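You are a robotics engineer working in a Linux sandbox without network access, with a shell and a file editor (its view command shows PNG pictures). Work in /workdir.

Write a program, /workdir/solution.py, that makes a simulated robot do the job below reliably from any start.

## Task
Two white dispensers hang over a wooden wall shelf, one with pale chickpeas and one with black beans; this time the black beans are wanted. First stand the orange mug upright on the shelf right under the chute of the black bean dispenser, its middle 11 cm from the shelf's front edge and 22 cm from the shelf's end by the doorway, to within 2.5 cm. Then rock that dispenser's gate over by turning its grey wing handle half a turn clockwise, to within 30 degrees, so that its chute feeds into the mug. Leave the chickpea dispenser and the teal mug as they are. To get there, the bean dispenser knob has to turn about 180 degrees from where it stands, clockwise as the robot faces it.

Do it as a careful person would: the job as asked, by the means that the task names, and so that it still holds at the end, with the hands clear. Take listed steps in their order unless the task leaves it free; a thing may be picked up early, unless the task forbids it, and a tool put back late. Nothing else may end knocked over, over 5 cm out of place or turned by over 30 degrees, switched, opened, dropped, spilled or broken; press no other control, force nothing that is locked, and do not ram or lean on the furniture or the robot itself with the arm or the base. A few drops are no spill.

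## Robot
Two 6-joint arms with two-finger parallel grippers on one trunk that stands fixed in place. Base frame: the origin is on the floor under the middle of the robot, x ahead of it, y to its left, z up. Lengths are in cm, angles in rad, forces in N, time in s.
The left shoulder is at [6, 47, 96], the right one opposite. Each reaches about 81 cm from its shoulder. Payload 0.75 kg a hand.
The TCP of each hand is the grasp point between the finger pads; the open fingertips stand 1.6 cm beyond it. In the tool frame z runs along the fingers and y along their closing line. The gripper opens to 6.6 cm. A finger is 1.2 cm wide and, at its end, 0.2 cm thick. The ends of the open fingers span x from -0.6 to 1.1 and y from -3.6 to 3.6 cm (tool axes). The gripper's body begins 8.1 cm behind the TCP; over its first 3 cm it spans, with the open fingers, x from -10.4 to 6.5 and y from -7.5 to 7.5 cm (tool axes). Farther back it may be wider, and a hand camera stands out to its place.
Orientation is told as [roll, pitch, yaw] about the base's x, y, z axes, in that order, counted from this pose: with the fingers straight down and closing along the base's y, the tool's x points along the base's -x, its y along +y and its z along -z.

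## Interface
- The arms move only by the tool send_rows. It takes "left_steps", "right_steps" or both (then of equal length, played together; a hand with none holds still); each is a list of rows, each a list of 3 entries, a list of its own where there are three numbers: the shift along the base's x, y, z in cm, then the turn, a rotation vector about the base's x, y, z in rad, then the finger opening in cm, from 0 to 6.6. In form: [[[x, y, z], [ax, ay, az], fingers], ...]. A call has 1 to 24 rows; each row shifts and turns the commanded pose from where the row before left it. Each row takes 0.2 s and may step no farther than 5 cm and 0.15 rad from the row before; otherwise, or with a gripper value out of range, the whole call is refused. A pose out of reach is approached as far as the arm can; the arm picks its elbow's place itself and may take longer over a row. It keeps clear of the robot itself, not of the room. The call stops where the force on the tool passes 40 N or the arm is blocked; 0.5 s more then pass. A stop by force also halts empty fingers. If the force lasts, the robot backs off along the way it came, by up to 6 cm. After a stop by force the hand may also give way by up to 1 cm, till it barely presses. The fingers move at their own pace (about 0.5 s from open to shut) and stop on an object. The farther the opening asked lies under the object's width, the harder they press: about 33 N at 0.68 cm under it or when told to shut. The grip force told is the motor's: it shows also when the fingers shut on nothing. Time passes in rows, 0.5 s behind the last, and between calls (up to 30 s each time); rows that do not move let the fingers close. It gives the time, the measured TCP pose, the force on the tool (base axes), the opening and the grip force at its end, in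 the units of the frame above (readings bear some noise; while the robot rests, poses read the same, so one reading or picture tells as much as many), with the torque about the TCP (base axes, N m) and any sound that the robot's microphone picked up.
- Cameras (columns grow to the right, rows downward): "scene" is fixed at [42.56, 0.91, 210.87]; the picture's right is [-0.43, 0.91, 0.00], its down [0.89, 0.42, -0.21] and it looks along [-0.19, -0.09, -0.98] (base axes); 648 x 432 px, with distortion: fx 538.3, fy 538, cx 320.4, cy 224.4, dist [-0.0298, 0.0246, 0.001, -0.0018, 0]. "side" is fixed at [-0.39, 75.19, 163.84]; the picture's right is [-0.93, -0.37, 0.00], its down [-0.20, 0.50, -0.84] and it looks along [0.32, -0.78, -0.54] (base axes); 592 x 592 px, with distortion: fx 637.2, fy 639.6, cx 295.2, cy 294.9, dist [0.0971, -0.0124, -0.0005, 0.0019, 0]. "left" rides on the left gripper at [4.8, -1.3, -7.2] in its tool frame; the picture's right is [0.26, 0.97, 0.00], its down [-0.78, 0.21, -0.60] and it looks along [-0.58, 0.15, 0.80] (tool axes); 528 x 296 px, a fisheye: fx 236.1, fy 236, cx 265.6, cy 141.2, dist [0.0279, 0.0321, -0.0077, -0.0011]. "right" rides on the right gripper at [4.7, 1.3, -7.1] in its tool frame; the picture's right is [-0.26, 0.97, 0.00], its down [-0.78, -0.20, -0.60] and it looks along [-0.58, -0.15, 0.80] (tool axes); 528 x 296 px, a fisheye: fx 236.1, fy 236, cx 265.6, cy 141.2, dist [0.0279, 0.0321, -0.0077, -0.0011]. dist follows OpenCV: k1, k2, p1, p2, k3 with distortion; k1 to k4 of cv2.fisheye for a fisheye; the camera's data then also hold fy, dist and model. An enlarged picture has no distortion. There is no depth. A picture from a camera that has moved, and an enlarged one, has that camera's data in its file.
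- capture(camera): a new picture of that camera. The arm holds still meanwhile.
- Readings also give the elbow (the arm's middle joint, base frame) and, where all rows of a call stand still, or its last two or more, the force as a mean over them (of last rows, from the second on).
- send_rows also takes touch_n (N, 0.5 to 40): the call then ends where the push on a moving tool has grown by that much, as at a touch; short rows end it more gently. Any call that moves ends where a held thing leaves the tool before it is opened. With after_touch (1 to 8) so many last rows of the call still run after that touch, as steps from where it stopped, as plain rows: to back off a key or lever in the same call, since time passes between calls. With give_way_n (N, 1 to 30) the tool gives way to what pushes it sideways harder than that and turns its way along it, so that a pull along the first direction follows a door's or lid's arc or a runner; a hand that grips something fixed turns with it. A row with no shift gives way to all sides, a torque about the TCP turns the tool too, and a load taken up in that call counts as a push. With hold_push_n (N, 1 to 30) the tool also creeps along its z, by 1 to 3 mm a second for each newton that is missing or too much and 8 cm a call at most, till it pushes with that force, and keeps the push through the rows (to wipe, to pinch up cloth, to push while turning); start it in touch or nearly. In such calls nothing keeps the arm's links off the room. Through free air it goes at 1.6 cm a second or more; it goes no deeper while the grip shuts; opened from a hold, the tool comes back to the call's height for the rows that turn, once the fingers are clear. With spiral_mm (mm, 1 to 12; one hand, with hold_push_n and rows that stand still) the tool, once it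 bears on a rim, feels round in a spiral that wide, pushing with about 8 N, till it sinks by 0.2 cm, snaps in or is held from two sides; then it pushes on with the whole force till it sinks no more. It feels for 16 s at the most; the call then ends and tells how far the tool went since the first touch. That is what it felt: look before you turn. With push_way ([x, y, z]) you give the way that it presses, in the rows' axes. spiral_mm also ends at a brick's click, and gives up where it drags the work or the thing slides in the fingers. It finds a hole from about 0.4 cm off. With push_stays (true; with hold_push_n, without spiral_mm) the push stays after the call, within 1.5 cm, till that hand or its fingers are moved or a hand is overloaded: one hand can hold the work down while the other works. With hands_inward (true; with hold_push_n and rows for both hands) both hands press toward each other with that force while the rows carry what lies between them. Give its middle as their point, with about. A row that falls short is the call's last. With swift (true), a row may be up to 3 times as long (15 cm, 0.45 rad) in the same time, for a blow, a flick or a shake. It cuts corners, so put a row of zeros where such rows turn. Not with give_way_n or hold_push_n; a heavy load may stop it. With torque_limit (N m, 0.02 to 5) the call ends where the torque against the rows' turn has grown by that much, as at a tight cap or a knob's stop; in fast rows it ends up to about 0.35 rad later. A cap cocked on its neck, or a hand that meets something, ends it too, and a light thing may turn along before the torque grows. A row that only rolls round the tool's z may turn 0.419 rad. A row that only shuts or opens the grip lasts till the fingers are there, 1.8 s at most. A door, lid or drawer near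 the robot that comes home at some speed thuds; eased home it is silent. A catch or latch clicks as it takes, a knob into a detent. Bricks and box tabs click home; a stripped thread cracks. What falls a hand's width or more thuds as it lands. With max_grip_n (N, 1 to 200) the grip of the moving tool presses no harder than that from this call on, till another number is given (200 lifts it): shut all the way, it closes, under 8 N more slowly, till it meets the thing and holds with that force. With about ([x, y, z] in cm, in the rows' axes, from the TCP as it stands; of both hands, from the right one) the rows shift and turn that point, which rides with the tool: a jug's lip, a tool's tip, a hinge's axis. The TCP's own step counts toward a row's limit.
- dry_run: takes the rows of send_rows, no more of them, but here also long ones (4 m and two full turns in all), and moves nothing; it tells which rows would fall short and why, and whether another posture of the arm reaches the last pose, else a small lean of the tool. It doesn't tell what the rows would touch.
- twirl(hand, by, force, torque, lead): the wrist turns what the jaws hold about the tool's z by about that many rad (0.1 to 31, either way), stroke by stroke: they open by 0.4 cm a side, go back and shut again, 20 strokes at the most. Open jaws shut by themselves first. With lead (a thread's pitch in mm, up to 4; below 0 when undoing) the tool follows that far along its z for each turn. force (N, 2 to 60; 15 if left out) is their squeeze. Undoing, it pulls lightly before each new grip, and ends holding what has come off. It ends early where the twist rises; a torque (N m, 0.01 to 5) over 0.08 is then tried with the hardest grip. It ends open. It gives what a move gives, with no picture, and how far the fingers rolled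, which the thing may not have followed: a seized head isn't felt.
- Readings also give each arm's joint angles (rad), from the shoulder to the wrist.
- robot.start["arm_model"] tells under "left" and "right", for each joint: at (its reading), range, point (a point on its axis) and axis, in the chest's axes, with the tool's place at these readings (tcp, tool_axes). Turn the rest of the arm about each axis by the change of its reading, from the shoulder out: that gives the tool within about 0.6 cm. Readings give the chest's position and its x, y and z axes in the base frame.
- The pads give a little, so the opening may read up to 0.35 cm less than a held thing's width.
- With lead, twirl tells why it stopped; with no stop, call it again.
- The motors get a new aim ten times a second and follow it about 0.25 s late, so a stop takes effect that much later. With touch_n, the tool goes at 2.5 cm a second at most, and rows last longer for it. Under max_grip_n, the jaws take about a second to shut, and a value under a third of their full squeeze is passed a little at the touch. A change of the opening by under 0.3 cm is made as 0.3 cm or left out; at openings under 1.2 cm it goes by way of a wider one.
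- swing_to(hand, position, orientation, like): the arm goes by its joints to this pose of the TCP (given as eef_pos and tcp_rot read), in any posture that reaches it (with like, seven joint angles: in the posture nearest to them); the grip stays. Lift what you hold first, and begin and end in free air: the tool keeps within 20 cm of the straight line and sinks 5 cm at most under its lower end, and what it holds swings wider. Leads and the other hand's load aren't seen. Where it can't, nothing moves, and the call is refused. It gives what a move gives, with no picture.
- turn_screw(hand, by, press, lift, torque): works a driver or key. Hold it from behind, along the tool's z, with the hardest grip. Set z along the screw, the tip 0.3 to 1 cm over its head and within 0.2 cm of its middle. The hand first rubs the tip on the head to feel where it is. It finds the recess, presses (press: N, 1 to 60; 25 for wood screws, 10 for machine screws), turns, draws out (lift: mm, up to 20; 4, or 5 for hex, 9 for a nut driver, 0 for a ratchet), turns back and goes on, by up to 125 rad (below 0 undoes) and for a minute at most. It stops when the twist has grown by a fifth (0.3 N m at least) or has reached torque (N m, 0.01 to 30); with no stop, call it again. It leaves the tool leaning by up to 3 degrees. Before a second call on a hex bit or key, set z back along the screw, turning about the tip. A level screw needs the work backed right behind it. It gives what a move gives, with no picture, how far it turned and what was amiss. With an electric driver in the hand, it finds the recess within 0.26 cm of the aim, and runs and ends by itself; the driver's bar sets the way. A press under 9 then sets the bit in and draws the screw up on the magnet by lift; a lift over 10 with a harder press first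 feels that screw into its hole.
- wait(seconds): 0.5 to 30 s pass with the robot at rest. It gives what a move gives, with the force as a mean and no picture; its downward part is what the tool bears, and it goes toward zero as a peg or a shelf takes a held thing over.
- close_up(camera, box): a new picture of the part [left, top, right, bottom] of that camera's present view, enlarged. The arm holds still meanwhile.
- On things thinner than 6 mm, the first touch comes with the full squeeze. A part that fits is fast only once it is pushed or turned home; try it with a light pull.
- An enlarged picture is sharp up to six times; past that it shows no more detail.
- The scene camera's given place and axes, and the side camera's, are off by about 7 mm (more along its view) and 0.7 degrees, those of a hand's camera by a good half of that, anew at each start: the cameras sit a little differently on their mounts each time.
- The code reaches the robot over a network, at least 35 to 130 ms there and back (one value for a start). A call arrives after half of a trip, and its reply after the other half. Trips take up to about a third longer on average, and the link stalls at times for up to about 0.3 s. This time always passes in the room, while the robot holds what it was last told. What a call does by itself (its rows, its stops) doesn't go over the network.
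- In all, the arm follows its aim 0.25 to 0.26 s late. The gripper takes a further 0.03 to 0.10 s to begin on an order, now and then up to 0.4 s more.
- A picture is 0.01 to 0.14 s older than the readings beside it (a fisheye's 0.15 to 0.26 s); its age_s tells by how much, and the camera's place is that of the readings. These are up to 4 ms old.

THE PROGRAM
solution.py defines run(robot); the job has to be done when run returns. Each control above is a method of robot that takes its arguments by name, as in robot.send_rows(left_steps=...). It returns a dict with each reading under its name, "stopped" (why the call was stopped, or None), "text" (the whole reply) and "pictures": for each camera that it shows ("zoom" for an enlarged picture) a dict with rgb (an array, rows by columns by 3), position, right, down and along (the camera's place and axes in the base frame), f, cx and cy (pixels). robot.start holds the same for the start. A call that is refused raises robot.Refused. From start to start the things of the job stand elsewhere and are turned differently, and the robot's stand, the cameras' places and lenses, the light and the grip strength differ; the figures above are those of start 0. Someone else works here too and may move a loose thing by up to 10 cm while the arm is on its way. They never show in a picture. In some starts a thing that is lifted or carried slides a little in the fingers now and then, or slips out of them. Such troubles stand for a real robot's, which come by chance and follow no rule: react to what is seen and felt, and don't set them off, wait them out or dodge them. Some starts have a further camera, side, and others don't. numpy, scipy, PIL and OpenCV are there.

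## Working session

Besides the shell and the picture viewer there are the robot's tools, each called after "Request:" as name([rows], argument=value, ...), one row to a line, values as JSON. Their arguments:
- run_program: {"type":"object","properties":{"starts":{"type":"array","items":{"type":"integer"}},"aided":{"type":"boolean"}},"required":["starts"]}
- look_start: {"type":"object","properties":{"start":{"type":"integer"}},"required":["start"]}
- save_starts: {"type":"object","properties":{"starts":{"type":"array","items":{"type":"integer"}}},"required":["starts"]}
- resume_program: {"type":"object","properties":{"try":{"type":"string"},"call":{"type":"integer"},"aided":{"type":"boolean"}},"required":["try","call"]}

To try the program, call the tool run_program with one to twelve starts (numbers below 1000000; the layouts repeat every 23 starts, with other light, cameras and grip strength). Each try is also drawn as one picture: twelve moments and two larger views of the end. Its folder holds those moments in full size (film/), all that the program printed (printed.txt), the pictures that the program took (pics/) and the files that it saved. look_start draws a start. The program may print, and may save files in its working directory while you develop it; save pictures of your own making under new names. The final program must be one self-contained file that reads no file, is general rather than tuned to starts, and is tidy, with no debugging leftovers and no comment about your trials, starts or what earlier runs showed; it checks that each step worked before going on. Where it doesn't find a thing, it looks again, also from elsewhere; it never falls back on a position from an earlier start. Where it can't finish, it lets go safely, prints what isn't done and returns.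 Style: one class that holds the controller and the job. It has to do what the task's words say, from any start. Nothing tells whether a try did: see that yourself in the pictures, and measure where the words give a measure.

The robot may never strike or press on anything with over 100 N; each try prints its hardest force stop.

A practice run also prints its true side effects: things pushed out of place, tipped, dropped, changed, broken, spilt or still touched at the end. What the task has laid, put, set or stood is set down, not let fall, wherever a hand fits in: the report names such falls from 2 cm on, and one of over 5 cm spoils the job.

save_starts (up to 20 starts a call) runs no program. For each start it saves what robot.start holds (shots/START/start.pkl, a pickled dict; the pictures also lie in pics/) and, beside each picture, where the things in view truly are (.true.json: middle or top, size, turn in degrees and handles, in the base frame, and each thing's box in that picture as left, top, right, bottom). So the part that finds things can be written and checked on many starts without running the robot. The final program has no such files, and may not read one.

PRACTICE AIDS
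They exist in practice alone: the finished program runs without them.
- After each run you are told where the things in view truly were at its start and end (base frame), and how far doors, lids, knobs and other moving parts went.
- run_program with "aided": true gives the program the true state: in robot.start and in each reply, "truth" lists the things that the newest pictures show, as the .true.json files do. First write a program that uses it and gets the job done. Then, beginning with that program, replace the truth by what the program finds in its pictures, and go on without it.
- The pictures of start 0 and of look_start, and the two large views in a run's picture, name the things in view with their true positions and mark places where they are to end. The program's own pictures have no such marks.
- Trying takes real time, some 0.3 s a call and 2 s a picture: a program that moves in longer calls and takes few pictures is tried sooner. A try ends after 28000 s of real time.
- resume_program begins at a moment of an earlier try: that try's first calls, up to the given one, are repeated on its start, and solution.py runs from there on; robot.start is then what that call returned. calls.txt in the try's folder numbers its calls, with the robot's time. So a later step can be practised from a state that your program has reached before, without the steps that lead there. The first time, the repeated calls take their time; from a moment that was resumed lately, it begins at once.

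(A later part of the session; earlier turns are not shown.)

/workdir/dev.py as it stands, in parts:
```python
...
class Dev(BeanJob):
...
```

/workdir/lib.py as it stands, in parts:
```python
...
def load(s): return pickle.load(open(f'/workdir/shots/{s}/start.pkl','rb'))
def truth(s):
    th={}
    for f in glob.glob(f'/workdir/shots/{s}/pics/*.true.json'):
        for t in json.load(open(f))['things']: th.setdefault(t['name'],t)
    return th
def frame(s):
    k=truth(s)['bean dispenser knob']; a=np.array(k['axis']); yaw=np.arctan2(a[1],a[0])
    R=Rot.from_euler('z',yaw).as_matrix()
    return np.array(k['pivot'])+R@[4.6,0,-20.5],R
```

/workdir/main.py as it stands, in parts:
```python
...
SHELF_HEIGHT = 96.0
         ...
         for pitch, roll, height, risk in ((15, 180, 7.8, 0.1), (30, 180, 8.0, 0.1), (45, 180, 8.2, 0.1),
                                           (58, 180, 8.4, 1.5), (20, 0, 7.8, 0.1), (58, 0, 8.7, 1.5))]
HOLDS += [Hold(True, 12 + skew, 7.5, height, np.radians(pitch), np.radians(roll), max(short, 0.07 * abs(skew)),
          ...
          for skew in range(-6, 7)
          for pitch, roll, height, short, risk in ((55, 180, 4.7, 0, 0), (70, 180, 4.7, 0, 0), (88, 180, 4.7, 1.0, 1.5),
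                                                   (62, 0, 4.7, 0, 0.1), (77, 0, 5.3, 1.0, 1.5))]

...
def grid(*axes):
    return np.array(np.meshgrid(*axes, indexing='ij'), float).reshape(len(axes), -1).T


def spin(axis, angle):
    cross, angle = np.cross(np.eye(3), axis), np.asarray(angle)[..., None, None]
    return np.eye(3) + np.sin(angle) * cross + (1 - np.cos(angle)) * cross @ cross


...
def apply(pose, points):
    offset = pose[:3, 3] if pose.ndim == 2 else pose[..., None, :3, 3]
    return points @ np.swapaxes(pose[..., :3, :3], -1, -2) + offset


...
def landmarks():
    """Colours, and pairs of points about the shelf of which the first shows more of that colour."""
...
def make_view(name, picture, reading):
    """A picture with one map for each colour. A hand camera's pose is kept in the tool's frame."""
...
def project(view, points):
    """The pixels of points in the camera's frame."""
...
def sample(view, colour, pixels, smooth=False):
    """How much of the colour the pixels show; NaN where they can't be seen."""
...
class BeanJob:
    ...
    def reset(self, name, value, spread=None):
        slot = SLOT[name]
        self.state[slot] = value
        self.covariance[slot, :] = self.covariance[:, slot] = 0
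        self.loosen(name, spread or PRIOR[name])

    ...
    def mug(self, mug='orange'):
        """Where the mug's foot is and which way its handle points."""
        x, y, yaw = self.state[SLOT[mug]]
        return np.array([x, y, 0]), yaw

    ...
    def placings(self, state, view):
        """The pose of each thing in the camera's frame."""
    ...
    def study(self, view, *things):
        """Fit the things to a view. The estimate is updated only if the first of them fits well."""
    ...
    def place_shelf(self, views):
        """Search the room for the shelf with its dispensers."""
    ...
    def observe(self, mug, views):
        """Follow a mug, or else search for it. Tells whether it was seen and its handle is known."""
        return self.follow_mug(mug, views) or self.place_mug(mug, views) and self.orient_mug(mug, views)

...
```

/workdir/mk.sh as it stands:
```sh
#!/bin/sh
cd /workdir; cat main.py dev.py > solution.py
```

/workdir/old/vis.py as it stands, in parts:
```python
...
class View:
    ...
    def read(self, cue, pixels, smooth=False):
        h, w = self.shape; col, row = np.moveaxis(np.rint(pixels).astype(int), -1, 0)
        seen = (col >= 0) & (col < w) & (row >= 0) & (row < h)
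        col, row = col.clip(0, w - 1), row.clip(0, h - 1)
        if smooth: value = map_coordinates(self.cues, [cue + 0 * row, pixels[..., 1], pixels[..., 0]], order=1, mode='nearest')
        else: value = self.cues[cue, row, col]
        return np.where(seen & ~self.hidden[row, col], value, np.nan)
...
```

Request:
save_starts(starts=[120,121,122,123,124,125,126,127,128,129,130,131,132,133,134,135,136,137,138,139])

```text
shots/120: start.pkl, pics/000_scene.true.json, pics/000_right.true.json, pics/000_left.true.json, pics/000_side.true.json
shots/121: start.pkl, pics/000_scene.true.json, pics/000_right.true.json, pics/000_left.true.json, pics/000_side.true.json
shots/122: start.pkl, pics/000_scene.true.json, pics/000_right.true.json, pics/000_left.true.json, pics/000_side.true.json
shots/123: start.pkl, pics/000_scene.true.json, pics/000_right.true.json, pics/000_left.true.json, pics/000_side.true.json
shots/124: start.pkl, pics/000_scene.true.json, pics/000_right.true.json, pics/000_left.true.json, pics/000_side.true.json
shots/125: start.pkl, pics/000_scene.true.json, pics/000_right.true.json, pics/000_left.true.json, pics/000_side.true.json
shots/126: start.pkl, pics/000_scene.true.json, pics/000_right.true.json, pics/000_left.true.json, pics/000_side.true.json
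shots/127: start.pkl, pics/000_scene.true.json, pics/000_right.true.json, pics/000_left.true.json, pics/000_side.true.json
shots/128: start.pkl, pics/000_scene.true.json, pics/000_right.true.json, pics/000_left.true.json, pics/000_side.true.json
shots/129: start.pkl, pics/000_scene.true.json, pics/000_right.true.json, pics/000_left.true.json, pics/000_side.true.json
shots/130: start.pkl, pics/000_scene.true.json, pics/000_right.true.json, pics/000_left.true.json, pics/000_side.true.json
shots/131: start.pkl, pics/000_scene.true.json, pics/000_right.true.json, pics/000_left.true.json, pics/000_side.true.json
shots/132: start.pkl, pics/000_scene.true.json, pics/000_right.true.json, pics/000_left.true.json, pics/000_side.true.json
shots/133: start.pkl, pics/000_scene.true.json, pics/000_right.true.json, pics/000_left.true.json, pics/000_side.true.json
shots/134: start.pkl, pics/000_scene.true.json, pics/000_right.true.json, pics/000_left.true.json, pics/000_side.true.json
shots/135: start.pkl, pics/000_scene.true.json, pics/000_right.true.json, pics/000_left.true.json, pics/000_side.true.json
shots/136: start.pkl, pics/000_scene.true.json, pics/000_right.true.json, pics/000_left.true.json, pics/000_side.true.json
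shots/137: start.pkl, pics/000_scene.true.json, pics/000_right.true.json, pics/000_left.true.json, pics/000_side.true.json
shots/138: start.pkl, pics/000_scene.true.json, pics/000_right.true.json, pics/000_left.true.json, pics/000_side.true.json
shots/139: start.pkl, pics/000_scene.true.json, pics/000_right.true.json, pics/000_left.true.json, pics/000_side.true.json
```

```bash
cd /workdir && sed -i 's/, 1\.5)/, 3)/g; ' /dev/null; python - <<'E'
s=open('main.py').read()
for a in ('(58, 180, 8.4, 1.5)','(58, 0, 8.7, 1.5)','(88, 180, 4.7, 1.0, 1.5)','(77, 0, 5.3, 1.0, 1.5)'):
    assert a in s; s=s.replace(a,a.replace('1.5)','3)'))
open('main.py','w').write(s)
E
sh mk.sh; cat > t15.py <<'E'
exec(open('/workdir/off.py').read())
def one(s):
    st=lib.load(s);b=Dev(SimpleNamespace(start=st));v=make_view('scene',st['pictures']['scene'],st)
    ok=b.place_shelf([v]);q=b.lines[-1].split()[5]
    try: o,F=lib.frame(s)
    except KeyError: o,F=lib.frame(s%23)
    e=b.state[:3]-o;a=np.degrees(b.state[3]-np.arctan2(F[1,0],F[0,0]));m=b.observe('orange',[v]);t=lib.truth(s).get('orange beaker')
    c=((np.array(t['centre'])-o)@F)[:2]-[0,1.9];n,d=map(int,q.split('/'))
    return s,ok,n/d,norm(e),a,m,'orange' in b.placed,norm(b.mug()[0][:2]-c),np.degrees(b.mug()[1]),'side' in st['pictures'],st['pictures']['scene']['rgb'].mean((0,1))
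if __name__=='__main__':
    S=sorted(int(x) for x in os.listdir('shots'))
    with Pool(2) as p: R=p.map(one,S,1)
    print(len(R),'fit share',np.percentile([r[2] for r in R],[0,10,50]),'err',np.percentile([r[3] for r in R],[50,100]),'side',sum(r[9] for r in R))
    for r in R:
        if not r[1] or r[2]<.7 or r[3]>3 or not r[6] or r[7]>1.2 or r[5] and abs(r[8]-90)>15: print(*[round(x,2) if isinstance(x,float) else x for x in r])
    print('oriented',sum(r[5] for r in R));L=np.array([r[10] for r in R]);print('dark',[(R[i][0],L[i].round()) for i in np.argsort(L.mean(1))[:4]],'bright',[(R[i][0],L[i].round()) for i in np.argsort(-L.mean(1))[:3]])
    k=L[:,0]/L[:,2];print('warm',[(R[i][0],k[i].round(2)) for i in np.argsort(-k)[:4]],'cold',[(R[i][0],k[i].round(2)) for i in np.argsort(k)[:4]])
E
time python t15.py
```

```text
80 fit share [0.22 0.85 0.9 ] err [ 0.82 35.23] side 80
7 True 0.85 0.22 -0.62 False False 15.13 0.0 True [79.   73.61 66.15]
134 False 0.22 35.23 -70.0 False False 13.28 0.0 True [62.48 60.68 55.19]
oriented 61
dark [(121, array([56., 49., 40.])), (3, array([60., 53., 43.])), (114, array([58., 55., 50.])), (127, array([62., 57., 49.]))] bright [(2, array([103.,  93.,  78.])), (15, array([93., 89., 85.])), (118, array([91., 87., 83.]))]
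warm [(11, np.float64(1.53)), (126, np.float64(1.51)), (113, np.float64(1.49)), (3, np.float64(1.41))] cold [(34, np.float64(0.9)), (103, np.float64(0.9)), (120, np.float64(1.03)), (36, np.float64(1.03))]sed: couldn't edit /dev/null: not a regular file

real	0m34.063s
user	1m5.146s
sys	0m1.386s
```

```bash
cd /workdir && python - <<'E'
import cv2,numpy as np
cv2.imwrite('v/a.jpg',np.hstack([cv2.imread(f'shots/{k}/pics/000_scene.png') for k in (134,7)]+[cv2.resize(cv2.imread('shots/134/pics/000_side.png'),(432,432))]))
E
```

```text
(no output)
```

View /workdir/v/a.jpg

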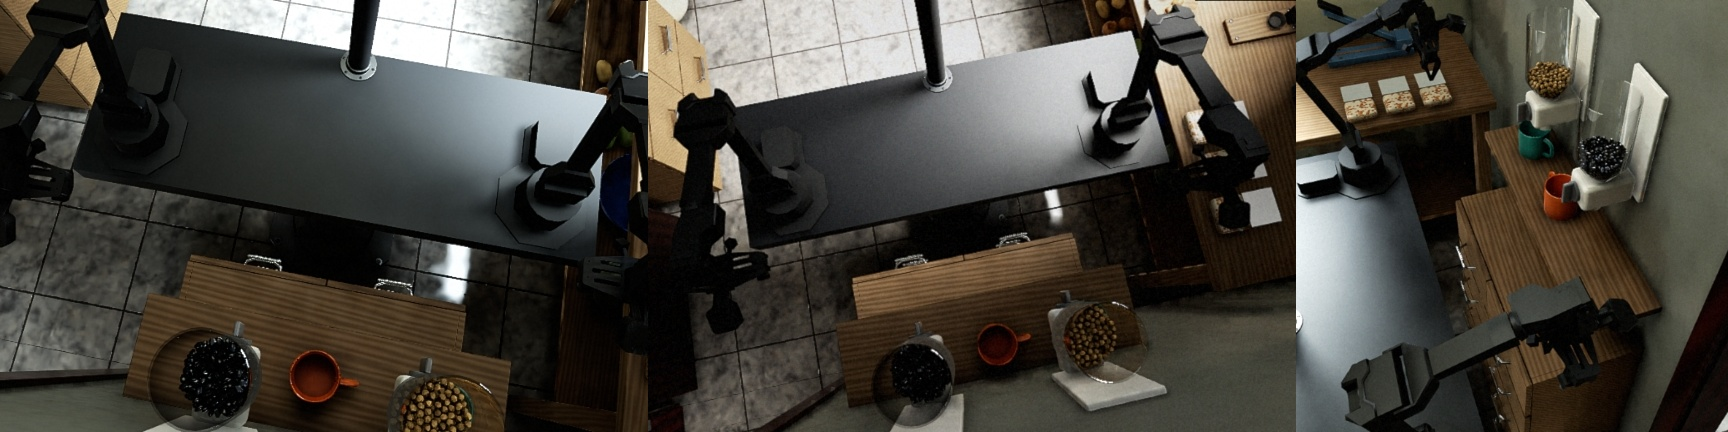

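```bash
cd /workdir && cat > t16.py <<'E'
exec(open('/workdir/off.py').read())
def one(s):
    st=lib.load(s)
    try: o,F=lib.frame(s)
    except KeyError: o,F=lib.frame(s%23)
    yaw=np.arctan2(F[1,0],F[0,0]);out=[s]
    for cam in ('scene','side'):
        v=make_view(cam,st['pictures'][cam],st)
        for dy in (0,30,-30):
            b=Dev(SimpleNamespace(start=st));b.reset('shelf',[*(o+F@[1,dy+1,0]),yaw+.03]);b.study(v,'shelf');q=b.lines[-1].split()[5]
            n,d=map(int,q.split('/')) if '/' in q else (0,0);out.append(n/max(d,36))
    colours,pairs=landmarks();b=Dev(SimpleNamespace(start=st));v=make_view('scene',st['pictures']['scene'],st)
    spots = grid(np.arange(25, 85, 2), np.arange(-90, 60, 2), [SHELF_HEIGHT]);yaws = np.radians(np.arange(-90, 91, 5));score = np.zeros((len(yaws), len(spots)))
    for i,y in enumerate(yaws):
        inner,outer=sample(v,colours,project(v,apply(b.placings(b.state,v)['base'],(pairs@spin(Z,y).T)[:,None]+spots[:,None])));score[i]=np.nansum(np.tanh(inner-outer),1)
    near=norm(spots-o,axis=1)<6;t=score[:,near].max();rank=0;f=score[:,~near].max()
    while 1:
        i,j=np.unravel_index(score.argmax(),score.shape)
        if near[j]: break
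        rank+=1;score[:,(norm(spots-spots[j],axis=1)<8)&~near]=-99
    return out+[t,f,rank]
if __name__=='__main__':
    S=sorted(int(x) for x in os.listdir('shots'))
    with Pool(2) as p: R=np.array(p.map(one,S,1))
    print(np.percentile(R[:,1:],[0,5,50,95,100],axis=0));print(R[np.argsort(R[:,7]-R[:,8])[:6]])
E
time python t16.py
```

```text
[[ 0.78  0.25  0.27  0.59  0.3   0.33 20.03 25.66  0.  ]
 [ 0.84  0.41  0.36  0.69  0.37  0.43 38.16 27.29  0.  ]
 [ 0.9   0.59  0.52  0.87  0.49  0.54 46.1  30.84  0.  ]
 [ 0.96  0.75  0.67  0.96  0.75  0.79 52.02 36.09  0.  ]
 [ 0.99  0.82  0.74  0.98  0.86  0.84 54.29 40.3   3.  ]]
[[134.     0.99   0.25   0.36   0.67   0.39   0.55  20.03  28.     3.  ]
 [ 21.     0.87   0.4    0.4    0.92   0.62   0.49  39.07  34.5    0.  ]
 [ 12.     0.88   0.56   0.39   0.9    0.58   0.47  39.06  32.88   0.  ]
 [  6.     0.89   0.58   0.45   0.78   0.58   0.49  34.61  28.36   0.  ]
 [136.     0.92   0.79   0.47   0.97   0.53   0.78  42.61  36.05   0.  ]
 [110.     0.88   0.33   0.55   0.84   0.43   0.76  38.99  31.71   0.  ]]
real	0m59.903s
user	1m53.449s
sys	0m4.497s
```

```bash
cd /workdir && wc -l main.py && sed -n 1,420p main.py
```

```text
1130 main.py
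"""Stands the orange mug under the black bean dispenser, then turns that dispenser's wing handle.

The arms' readings are centimetres and degrees off, so each picture is fitted with a model of the
shelf, the mugs and the fingers. One estimate holds their places together with the errors of the
cameras and the arms. The mug is brought to the chute in as many grips as the tight room demands.

Lengths are in cm. Poses are 4 x 4 matrices, most of them in the shelf's frame: its origin is on the
shelf under the bean chute, x points into the wall, y to the left and z up.
"""
import itertools
from collections import Counter, namedtuple
from contextlib import suppress
from functools import lru_cache
from types import SimpleNamespace

import cv2
import numpy as np
from numpy.linalg import inv, norm
from scipy.ndimage import map_coordinates
from scipy.spatial.transform import Rotation

X, Y, Z = np.eye(3)
DOWN = np.diag([-1.0, 1.0, -1.0])                # the tool's axes with the fingers straight down

# The arms
SIDE = {'right': 1, 'left': -1}
UPPER_ARM, FOREARM, HAND, CRANK = 30.594, 30.0, 20.0, 0.1964
FLANGE = np.array([Z, Y, -X])
LOW = np.array([-3.05, -1.81, 0.33, -3.05, -1.83, -3.05])
HIGH = np.array([3.05, 1.22, 3.1, 3.05, 2.19, 3.05])
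OPEN = 6.6

# The job
MUGS = ('orange', 'teal')
SHELF_HEIGHT = 96.0
SPACING = 30.0                                   # from the bean dispenser to the chickpea dispenser
GOAL = 0.3 * X
HANDLE = np.array([(x, 0, 4.59 + z) for x, z in (            # the middle line of a mug's handle
    (4.3, -2.46), (5.8, -2.46), (6.65, -2.23), (7.27, -1.61), (7.5, -0.76),
    (7.5, 0.76), (7.27, 1.61), (6.65, 2.23), (5.8, 2.46), (4.3, 2.46))])
BULGE = 1.9                                      # how far its handle draws a mug's middle off its axis
WING = np.array([-7.6, 0, 20.5])                 # where the wing handle is gripped, on its axis
LIFT = 1.5                                       # the mug is carried this high
ROOM = 3.0                                       # clearance that counts as safe for the hand
FRONT = -6.0                                     # a mug this far forward still stands well on the shelf
STEP = np.radians(15)                            # the planner's unit of angle
TURN_ENOUGH = np.radians(165)
ROUNDS = 20

# What is estimated, with its spread before any picture. The shelf: position and yaw. A mug: x, y and
# its handle's direction. A camera: shift and turn on its mount. An arm: the joints' offsets and the
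# tool's shift. Sway: the part of the tool's error that changes with the posture.
FIXED_CAMERA = [0.5, 0.5, 0.8, 0.01, 0.01, 0.01]
HAND_CAMERA = [0.3, 0.3, 0.45, 0.006, 0.006, 0.006]
ARM = [0.02, 0.015, 0.018, 0.035, 0.05, 0.04, 0.15, 0.15, 0.6]
SWAY = [0.25, 0.3, 0.15, 0.011, 0.011, 0.008]
PRIOR = dict(shelf=[2.5, 2.5, 0.3, 0.07], orange=[1.2, 1.2, 0.2], teal=[1.2, 1.2, 0.2],
             scene=FIXED_CAMERA, side=FIXED_CAMERA, left=HAND_CAMERA, right=HAND_CAMERA,
             left_arm=ARM, right_arm=ARM, left_sway=SWAY, right_sway=SWAY)
SLOT = {name: slice(end - len(PRIOR[name]), end)
        for name, end in zip(PRIOR, itertools.accumulate(map(len, PRIOR.values())))}

WHITE, DARK, WOOD, ORANGE, TEAL = range(5)
COLOUR = {'orange': ORANGE, 'teal': TEAL}
Part = namedtuple('Part', 'colour cloud fitted')     # a convex piece; if not fitted, it only hides others
Edges = namedtuple('Edges', 'pixels normals colour slope depth first')

# Ways to hold the mug. The gripped point lies `bearing` steps round the mug from the hand's azimuth, and
# the fingers stop `short` of it. A stage is one grip and carry; start and end are (x, y, hand's azimuth).
Hold = namedtuple('Hold', 'by_handle bearing radius height pitch roll short opening risk')
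Stage = namedtuple('Stage', 'cost hand branch hold start end')
HOLDS = [Hold(False, bearing, 4.3, height, np.radians(pitch), np.radians(roll), 0, 3.4, risk)
         for bearing in (6, -6)
         for pitch, roll, height, risk in ((15, 180, 7.8, 0.1), (30, 180, 8.0, 0.1), (45, 180, 8.2, 0.1),
                                           (58, 180, 8.4, 3), (20, 0, 7.8, 0.1), (58, 0, 8.7, 3))]
HOLDS += [Hold(True, 12 + skew, 7.5, height, np.radians(pitch), np.radians(roll), max(short, 0.07 * abs(skew)),
               max(2.6, 4.2 - 0.4 * abs(skew)), risk + 0.012 * skew ** 2)
          for skew in range(-6, 7)
          for pitch, roll, height, short, risk in ((55, 180, 4.7, 0, 0), (70, 180, 4.7, 0, 0), (88, 180, 4.7, 1.0, 3),
                                                   (62, 0, 4.7, 0, 0.1), (77, 0, 5.3, 1.0, 3))]


# ---------------------------------------------------------------- Poses

def unit(vectors):
    return vectors / np.maximum(norm(vectors, axis=-1, keepdims=True), 1e-9)


def wrapped(angle):
    return (angle + np.pi) % (2 * np.pi) - np.pi


def heading(angle):
    return np.stack([np.cos(angle), np.sin(angle), np.zeros_like(angle)], -1)


def grid(*axes):
    return np.array(np.meshgrid(*axes, indexing='ij'), float).reshape(len(axes), -1).T


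def spin(axis, angle):
    cross, angle = np.cross(np.eye(3), axis), np.asarray(angle)[..., None, None]
    return np.eye(3) + np.sin(angle) * cross + (1 - np.cos(angle)) * cross @ cross


def rigid(rotation=np.eye(3), position=(0, 0, 0)):
    pose = np.zeros(np.broadcast_shapes(np.shape(rotation)[:-2], np.shape(position)[:-1]) + (4, 4))
    pose[..., :3, :3], pose[..., :3, 3], pose[..., 3, 3] = rotation, position, 1
    return pose


def nudge(six):
    """The pose of a shift and a rotation vector."""
    return rigid(cv2.Rodrigues(six[3:])[0], six[:3])


def difference(start, end):
    """The shift and the rotation vector that lead from one pose to another."""
    return (end - start)[:3, 3], Rotation.from_matrix(end[:3, :3] @ start[:3, :3].T).as_rotvec()


def between(start, end, share):
    shift, twist = difference(start, end)
    return rigid(cv2.Rodrigues(share * twist)[0] @ start[:3, :3], start[:3, 3] + share * shift)


def apply(pose, points):
    offset = pose[:3, 3] if pose.ndim == 2 else pose[..., None, :3, 3]
    return points @ np.swapaxes(pose[..., :3, :3], -1, -2) + offset


def aim(position, azimuth, pitch, roll):
    """A tool pose. Pitch 0 points the fingers down; at roll 0 the camera is underneath, at pi on top."""
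    return rigid(spin(Z, azimuth) @ spin(Y, -pitch) @ DOWN @ spin(Z, roll), position)


def drawn_back(pose, distance):
    return pose @ rigid(position=-np.multiply.outer(distance, Z))


def holding(hold, spot, azimuth):
    """The tool's pose for this hold on a mug whose foot is at the spot."""
    point = spot + hold.radius * heading(azimuth + hold.bearing * STEP) + hold.height * Z
    return drawn_back(aim(point, azimuth, hold.pitch, hold.roll), hold.short)


def about_wing(angle):
    """The motion that turns the wing handle clockwise by the angle."""
    return rigid(position=WING) @ rigid(spin(X, angle)) @ rigid(position=-WING)


# ---------------------------------------------------------------- Kinematics, in the base frame

def shoulder(hand):
    return np.array([6, -47 * SIDE[hand], 96])


def joints_of(reading, hand):
    """The six joint angles that move."""
    return np.delete(reading[hand + '_joint angles'], 2)


def forward(hand, joints):
    """The elbow, the wrist and the tool's pose."""
    side = SIDE[hand]
    q = np.moveaxis(joints * [side, 1, 1, side, 1, side], -1, 0)
    waist = spin(Z, q[0])
    forearm = waist @ spin(Y, q[1] + q[2] - np.pi / 2)
    elbow = shoulder(hand) + UPPER_ARM * (waist @ spin(Y, q[1] + CRANK))[..., 2]
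    wrist = elbow + FOREARM * forearm[..., 0]
    axes = forearm @ spin(X, q[3]) @ spin(Y, q[4]) @ spin(X, q[5]) @ FLANGE
    return elbow, wrist, rigid(axes, wrist + HAND * axes[..., 2])


def tool_pose(hand, joints):
    return forward(hand, joints)[2]


def inverse(hand, pose):
    """The joint angles for a tool pose, once for each of the wrist's two branches."""
    side = SIDE[hand]
    reach = pose[..., :3, 3] - HAND * pose[..., :3, 2] - shoulder(hand)
    span = norm(reach, axis=-1)
    waist, rise = np.arctan2(reach[..., 1], reach[..., 0]), np.arcsin(reach[..., 2] / span)

    def corner(near, far):
        return np.arccos(np.clip((near ** 2 + span ** 2 - far ** 2) / (2 * near * span), -1, 1))

    upper, fore = rise + corner(UPPER_ARM, FOREARM), rise - corner(FOREARM, UPPER_ARM)
    m = spin(Y, fore) @ spin(Z, -waist) @ pose[..., :3, :3] @ FLANGE.T
    return np.array([np.stack([side * waist, np.pi / 2 - upper - CRANK, upper - fore + CRANK,
                               side * np.arctan2(k * m[..., 1, 0], -k * m[..., 2, 0]),
                               k * np.arccos(np.clip(m[..., 0, 0], -1, 1)),
                               side * np.arctan2(k * m[..., 0, 1], k * m[..., 0, 2])], -1) for k in (1, -1)])


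def usable(joints, slack=0.1):
    """Whether a posture keeps away from the joints' limits and from a straight wrist."""
    return ((joints > LOW + slack) & (joints < HIGH - slack)).all(-1) & (np.abs(joints[..., 4]) > 0.15)


# ---------------------------------------------------------------- Shapes

def rounded(core, radius):
    ball = unit(grid(*[range(-2, 3)] * 3)) if radius else np.zeros((1, 3))
    return (np.array(core, float)[:, None] + radius * np.unique(ball.round(6), axis=0)).reshape(-1, 3)


def block(x, y, z, edge=0):
    return rounded(grid(*[(low + edge, high - edge) for low, high in (x, y, z)]), edge)


def drum(*rings):
    """A body of revolution through rings of (radius, height)."""
    return np.vstack([radius * heading(np.radians(np.arange(0, 360, 10))) + z * Z for radius, z in rings])


@lru_cache
def shelf_parts():
    """The board and the cabinet below it, then each dispenser's plate, body, chute, disc, wing and filling."""
    parts = [Part(WOOD, block((-11.1, 8.85), (-22, 50), (-2, 0)), True),
             Part(WOOD, block((-24, 9), (-21, 45), (-90, -19)), False)]
    for y, filling in ((0, DARK), (SPACING, WOOD)):
        parts += [Part(colour, cloud + y * Y, fitted) for colour, cloud, fitted in (
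            (WHITE, block((7.85, 9), (-5.95, 5.95), (17.95, 45.8), 0.5), True),
            (WHITE, block((-4.5, 8.1), (-4.04, 4.04), (16.95, 24.1), 1.3), True),
            (WHITE, drum((2.0, 14.5), (2.1, 17)), True),
            (DARK, drum((2.4, -4.5), (2.4, -5.15))[:, ::-1] + 20.5 * Z, True),
            (DARK, block((-7.9, -5), (-0.55, 0.55), (17.75, 23.25), 0.35), False),
            (filling, drum((2.5, 24.3), (5.6, 28), (5.6, 30)), False))]
    return parts


@lru_cache
def mug_parts(mug):
    """The body, then the pieces of the handle, which points along x."""
    clouds = [drum((4.05, 0), (4.35, 0.4), (4.52, 8.5))] + [rounded(ends, 0.66) for ends in zip(HANDLE, HANDLE[1:])]
    return [Part(COLOUR[mug], cloud, True) for cloud in clouds]


def finger_parts(opening):
    """The tips and the roots of both fingers, in the tool's frame."""
    knuckle = grid([-1.43, 1.62], [0.39, 1.82], [-2])
    tip = np.vstack([grid([-0.09, 0.81], [0.02, 0.28], [1.68]), knuckle])
    root = np.vstack([knuckle, block((-2.2, 2.6), (0.6, 4.2), (-7, -4.3))])
    return [Part(DARK, (cloud + opening / 2 * Y) * [1, side, 1], fitted)
            for cloud, fitted in ((tip, True), (root, False)) for side in (1, -1)]


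def hand_balls(opening):
    """Centres and radii of balls that stand for the fingers, the gripper, its camera and the wrist."""
    y, across = opening / 2, np.linspace(-7.8, 7.8, 7)
    points = np.vstack([grid([-0.35, 0.85], [-y - 0.2, y + 0.2], [1.6]), grid([-1.5, 1.8], [-y - 1.7, y + 1.7], [-2]),
                        grid([-2.9, 0, 2.9], [-y - 3.2, 0, y + 3.2], [-5.6]),
                        grid([-1.8, 1.8], across, [-8]), grid([-2.8, 2.8], across, [-10.4]),
                        *(grid([x], [-2.1, 2.1], [z])
                          for x, z in ((-6.3, -11.5), (-10.3, -9.9), (-11.4, -12.5), (-7.2, -14.5)))])
    balls = np.array([(5.3, 1.4, -8.7, 1.3), (5.3, -1.4, -8.7, 1.3),
                      (0, 0, -13, 3.6), (0, 0, -16.5, 4), (0, 0, -20, 4)])
    return np.vstack([points, balls[:, :3]]), np.r_[np.zeros(len(points)), balls[:, 3]]


def to_box(points, *sides):
    beyond = np.abs(points - np.mean(sides, 1)) - np.ptp(sides, 1) / 2
    return norm(np.maximum(beyond, 0), axis=-1) + np.minimum(beyond.max(-1), 0)


def to_drum(points, centre, radius, heights):
    off_axis = np.hypot(points[..., 0] - centre[0], points[..., 1] - centre[1])
    return to_box(np.stack([off_axis, points[..., 2]], -1), (-radius, radius), heights)


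def to_furniture(points):
    """Distance to the shelf, the cabinet, the wall, the door frame and the dispensers."""
    nearer = points - np.where(points[..., 1:2] > SPACING / 2, SPACING * Y, 0)
    return np.min([to_box(points, (-11.1, 9), (-22, 50), (-2, 0)), to_box(points, (-28, 9), (-21, 45), (-90, -19)),
                   to_box(points, (8.8, 25), (-40, 200), (-90, 200)), to_box(points, (6, 25), (-41, -31), (-90, 200)),
                   to_box(nearer, (-3.5, 8), (-3, 3), (18, 23.1)) - 1, to_box(nearer, (7.8, 9), (-6, 6), (18, 46)),
                   to_box(nearer, (-7.9, -4.5), (-0.6, 0.6), (17.7, 23.3)),
                   to_box(nearer, (-5.2, -4.5), (-2, 2), (18.5, 22.5)),
                   to_drum(nearer, (0, 0), 2.1, (14.5, 18)), to_drum(nearer, (0.4, 0), 6.3, (26, 45))], 0)


def tightness(room):
    """The planner's cost of passing with this much room to spare."""
    return np.where(room > 0.5, 0.6 * np.maximum(ROOM - room, 0) ** 2, np.inf)


def landmarks():
    """Colours, and pairs of points about the shelf of which the first shows more of that colour."""
    pairs = []
    for y, side in itertools.product((0, SPACING), (-1, 1)):
        pairs += [(WHITE, (8, y + 4 * side, z), (9, y + 9 * side, z)) for z in (32, 38, 44)]
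        pairs += [(WHITE, (8, y + 3 * side, 44), (9, y + 3 * side, 52))]
    for x, y in ((0, 0), (2.5, 0), (-2.5, 0), (0, 2.5), (0, -2.5)):
        beans, chickpeas = (x, y, 27.5), (x, SPACING + y, 27.5)
        pairs += [(DARK, beans, other) for other in (chickpeas, (9, 4 * y + 5 * x, 50), (-7, y - 12, 0))]
        pairs += [(WOOD, chickpeas, (9, 15 + y, 27.5))]
    pairs += [(WOOD, (x, y, 0), (9, y, 9)) for x in (-8, 3) for y in (-18, -10, 8, 15, 22, 40, 46)]
    pairs += [(WOOD, (x, y, 0), (x, beyond, 0)) for x in (-8, -2, 4) for y, beyond in ((-19, -26), (47, 54))]
    colours, inner, outer = zip(*pairs)
    return np.array(colours), np.array([inner, outer], float)


# ---------------------------------------------------------------- Pictures

def make_view(name, picture, reading):
    """A picture with one map for each colour. A hand camera's pose is kept in the tool's frame."""
    axes = Rotation.from_matrix(np.array([picture[key] for key in ('right', 'down', 'along')], float).T)
    red, green, blue = cv2.split(cv2.GaussianBlur(picture['rgb'].astype(np.float32), (0, 0), 0.6))
    light, redness = np.log((red + green + blue) / 3 + 20) / 0.22, (red - green) / (red + green + 15)
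    maps = (light, -light, (red - blue) / (red + blue + 20) / 0.1,
            1.5 * np.tanh((redness - 0.26) / 0.15), 1.5 * np.tanh((-redness - 0.12) / 0.2))
    view = SimpleNamespace(name=name, picture=picture, pose=rigid(axes.as_matrix(), picture['position']),
                           maps=np.array([cv2.GaussianBlur(one, (0, 0), 0.8) for one in maps]),
                           hidden=np.zeros(red.shape, bool))
    if name in SIDE:
        view.joints, view.opening = joints_of(reading, name), reading[name + '_grip_width']
        view.pose = inv(tool_pose(name, view.joints)) @ view.pose
    return view


def project(view, points):
    """The pixels of points in the camera's frame."""
    picture, (x, y, z) = view.picture, np.moveaxis(points, -1, 0)
    k = picture.get('dist')
    if picture.get('model') == 'fisheye':
        angle = np.arctan2(np.hypot(x, y), z)
        s = np.minimum(angle, 1.5) ** 2
        scale = angle * (1 + s * (k[0] + s * (k[1] + s * (k[2] + s * k[3])))) / np.maximum(np.hypot(x, y), 1e-9)
        x, y = x * scale, y * scale
    else:
        x, y = x / np.maximum(z, 1), y / np.maximum(z, 1)
        if k is not None:
            s = np.minimum(x * x + y * y, 1)
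            scale = 1 + s * (k[0] + s * (k[1] + s * k[4]))
            x, y = (x * scale + 2 * k[2] * x * y + k[3] * (s + 2 * x * x),
                    y * scale + 2 * k[3] * x * y + k[2] * (s + 2 * y * y))
    return np.stack([picture['f'] * x + picture['cx'], picture.get('fy', picture['f']) * y + picture['cy']], -1)


def sample(view, colour, pixels, smooth=False):
    """How much of the colour the pixels show; NaN where they can't be seen."""
    height, width = view.hidden.shape
    column, row = np.moveaxis(np.rint(pixels).astype(int), -1, 0)
    inside = (column >= 0) & (column < width) & (row >= 0) & (row < height)
    column, row = column.clip(0, width - 1), row.clip(0, height - 1)
    if smooth:
        value = map_coordinates(view.maps, [colour + 0 * row, pixels[..., 1], pixels[..., 0]], order=1, mode='nearest')
    else:
        value = view.maps[colour, row, column]
    return np.where(inside & ~view.hidden[row, column], value, np.nan)


def tinted(view, mug, points):
    """Up to 1 where points in the camera's frame show the mug's colour, down to -1 where not, 0 where unseen."""
    return np.nan_to_num(np.tanh(2 * sample(view, COLOUR[mug], project(view, points))))


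def resample(points, ruler, spacing):
    """Points along a line, evenly spaced as measured on a second line."""
    length = np.r_[0, np.cumsum(norm(np.diff(ruler, axis=0), axis=1))]
    marks = np.linspace(0, length[-1], int(length[-1] / spacing) + 8)
    return np.stack([np.interp(marks, length, column) for column in points.T], -1)


def contour(view, cloud, pose):
    """The outline of a convex cloud: points on it, their pixels and the outward normals there."""
    eye = inv(pose)[:3, 3]
    ahead = unit(np.clip(eye, cloud.min(0), cloud.max(0)) - eye)
    if not ahead.any():
        return None
    across, rays = unit(np.cross(ahead, [0.48, 0.6, 0.64])), cloud - eye
    flat = rays @ np.array([across, np.cross(ahead, across)]).T / (rays @ ahead)[:, None]
    loop = cloud[cv2.convexHull(flat.astype(np.float32), returnPoints=False)[:, 0]]
    loop = np.vstack([loop, loop[:1]])
    dense = resample(loop, loop, 0.1)
    points = resample(dense, unit(dense - eye) * view.picture['f'], 3)[:-1]
    pixels = project(view, apply(pose, points))
    tangents = unit(np.roll(pixels, -1, 0) - np.roll(pixels, 1, 0))
    return points, pixels, tangents[:, ::-1] * [1, -1]


def silhouette(view, parts, pose):
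    """Which pixels the parts cover, with a small margin."""
    mask = np.zeros(view.hidden.shape, np.uint8)
    for line in filter(None, (contour(view, part.cloud, pose) for part in parts)):
        cv2.fillPoly(mask, [np.rint(line[1].clip(-4000, 4000)).astype(np.int32)], 1)
    return cv2.dilate(mask, np.ones((5, 5), np.uint8)) > 0


class BeanJob:
    """The estimate of the scene, the planner, the arm controller and the job itself.

    A step that goes wrong raises RuntimeError; the job then looks afresh and plans anew.
    """

    def __init__(self, robot):
        self.robot, self.reading = robot, robot.start
        self.rng = np.random.default_rng(0)
        self.covariance = np.diag(np.concatenate(list(PRIOR.values())) ** 2)
        self.state = np.zeros(len(self.covariance))
        self.placed, self.oriented = set(), set()    # mugs whose place, and whose handle, is known
        self.sightings = Counter()                   # surveys that have calibrated each arm
        self.failures = Counter()                    # of each hold
        self.hand, self.opening = None, OPEN         # the hand at work
        self.lead = np.zeros(6)                      # how far its joints' commands are ahead, within their play
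        self.turned = 0.0                            # of the wing handle
        self.home = {hand: joints_of(robot.start, hand) for hand in SIDE}
        self.fixed = [name for name in ('scene', 'side') if name in robot.start['pictures']]
        self.lens = {hand: self.masked(make_view(hand, robot.start['pictures'][hand], robot.start)) for hand in SIDE}

    # ------------------------------------------------------------ The estimate

    def reset(self, name, value, spread=None):
        slot = SLOT[name]
        self.state[slot] = value
        self.covariance[slot, :] = self.covariance[:, slot] = 0
        self.loosen(name, spread or PRIOR[name])
```

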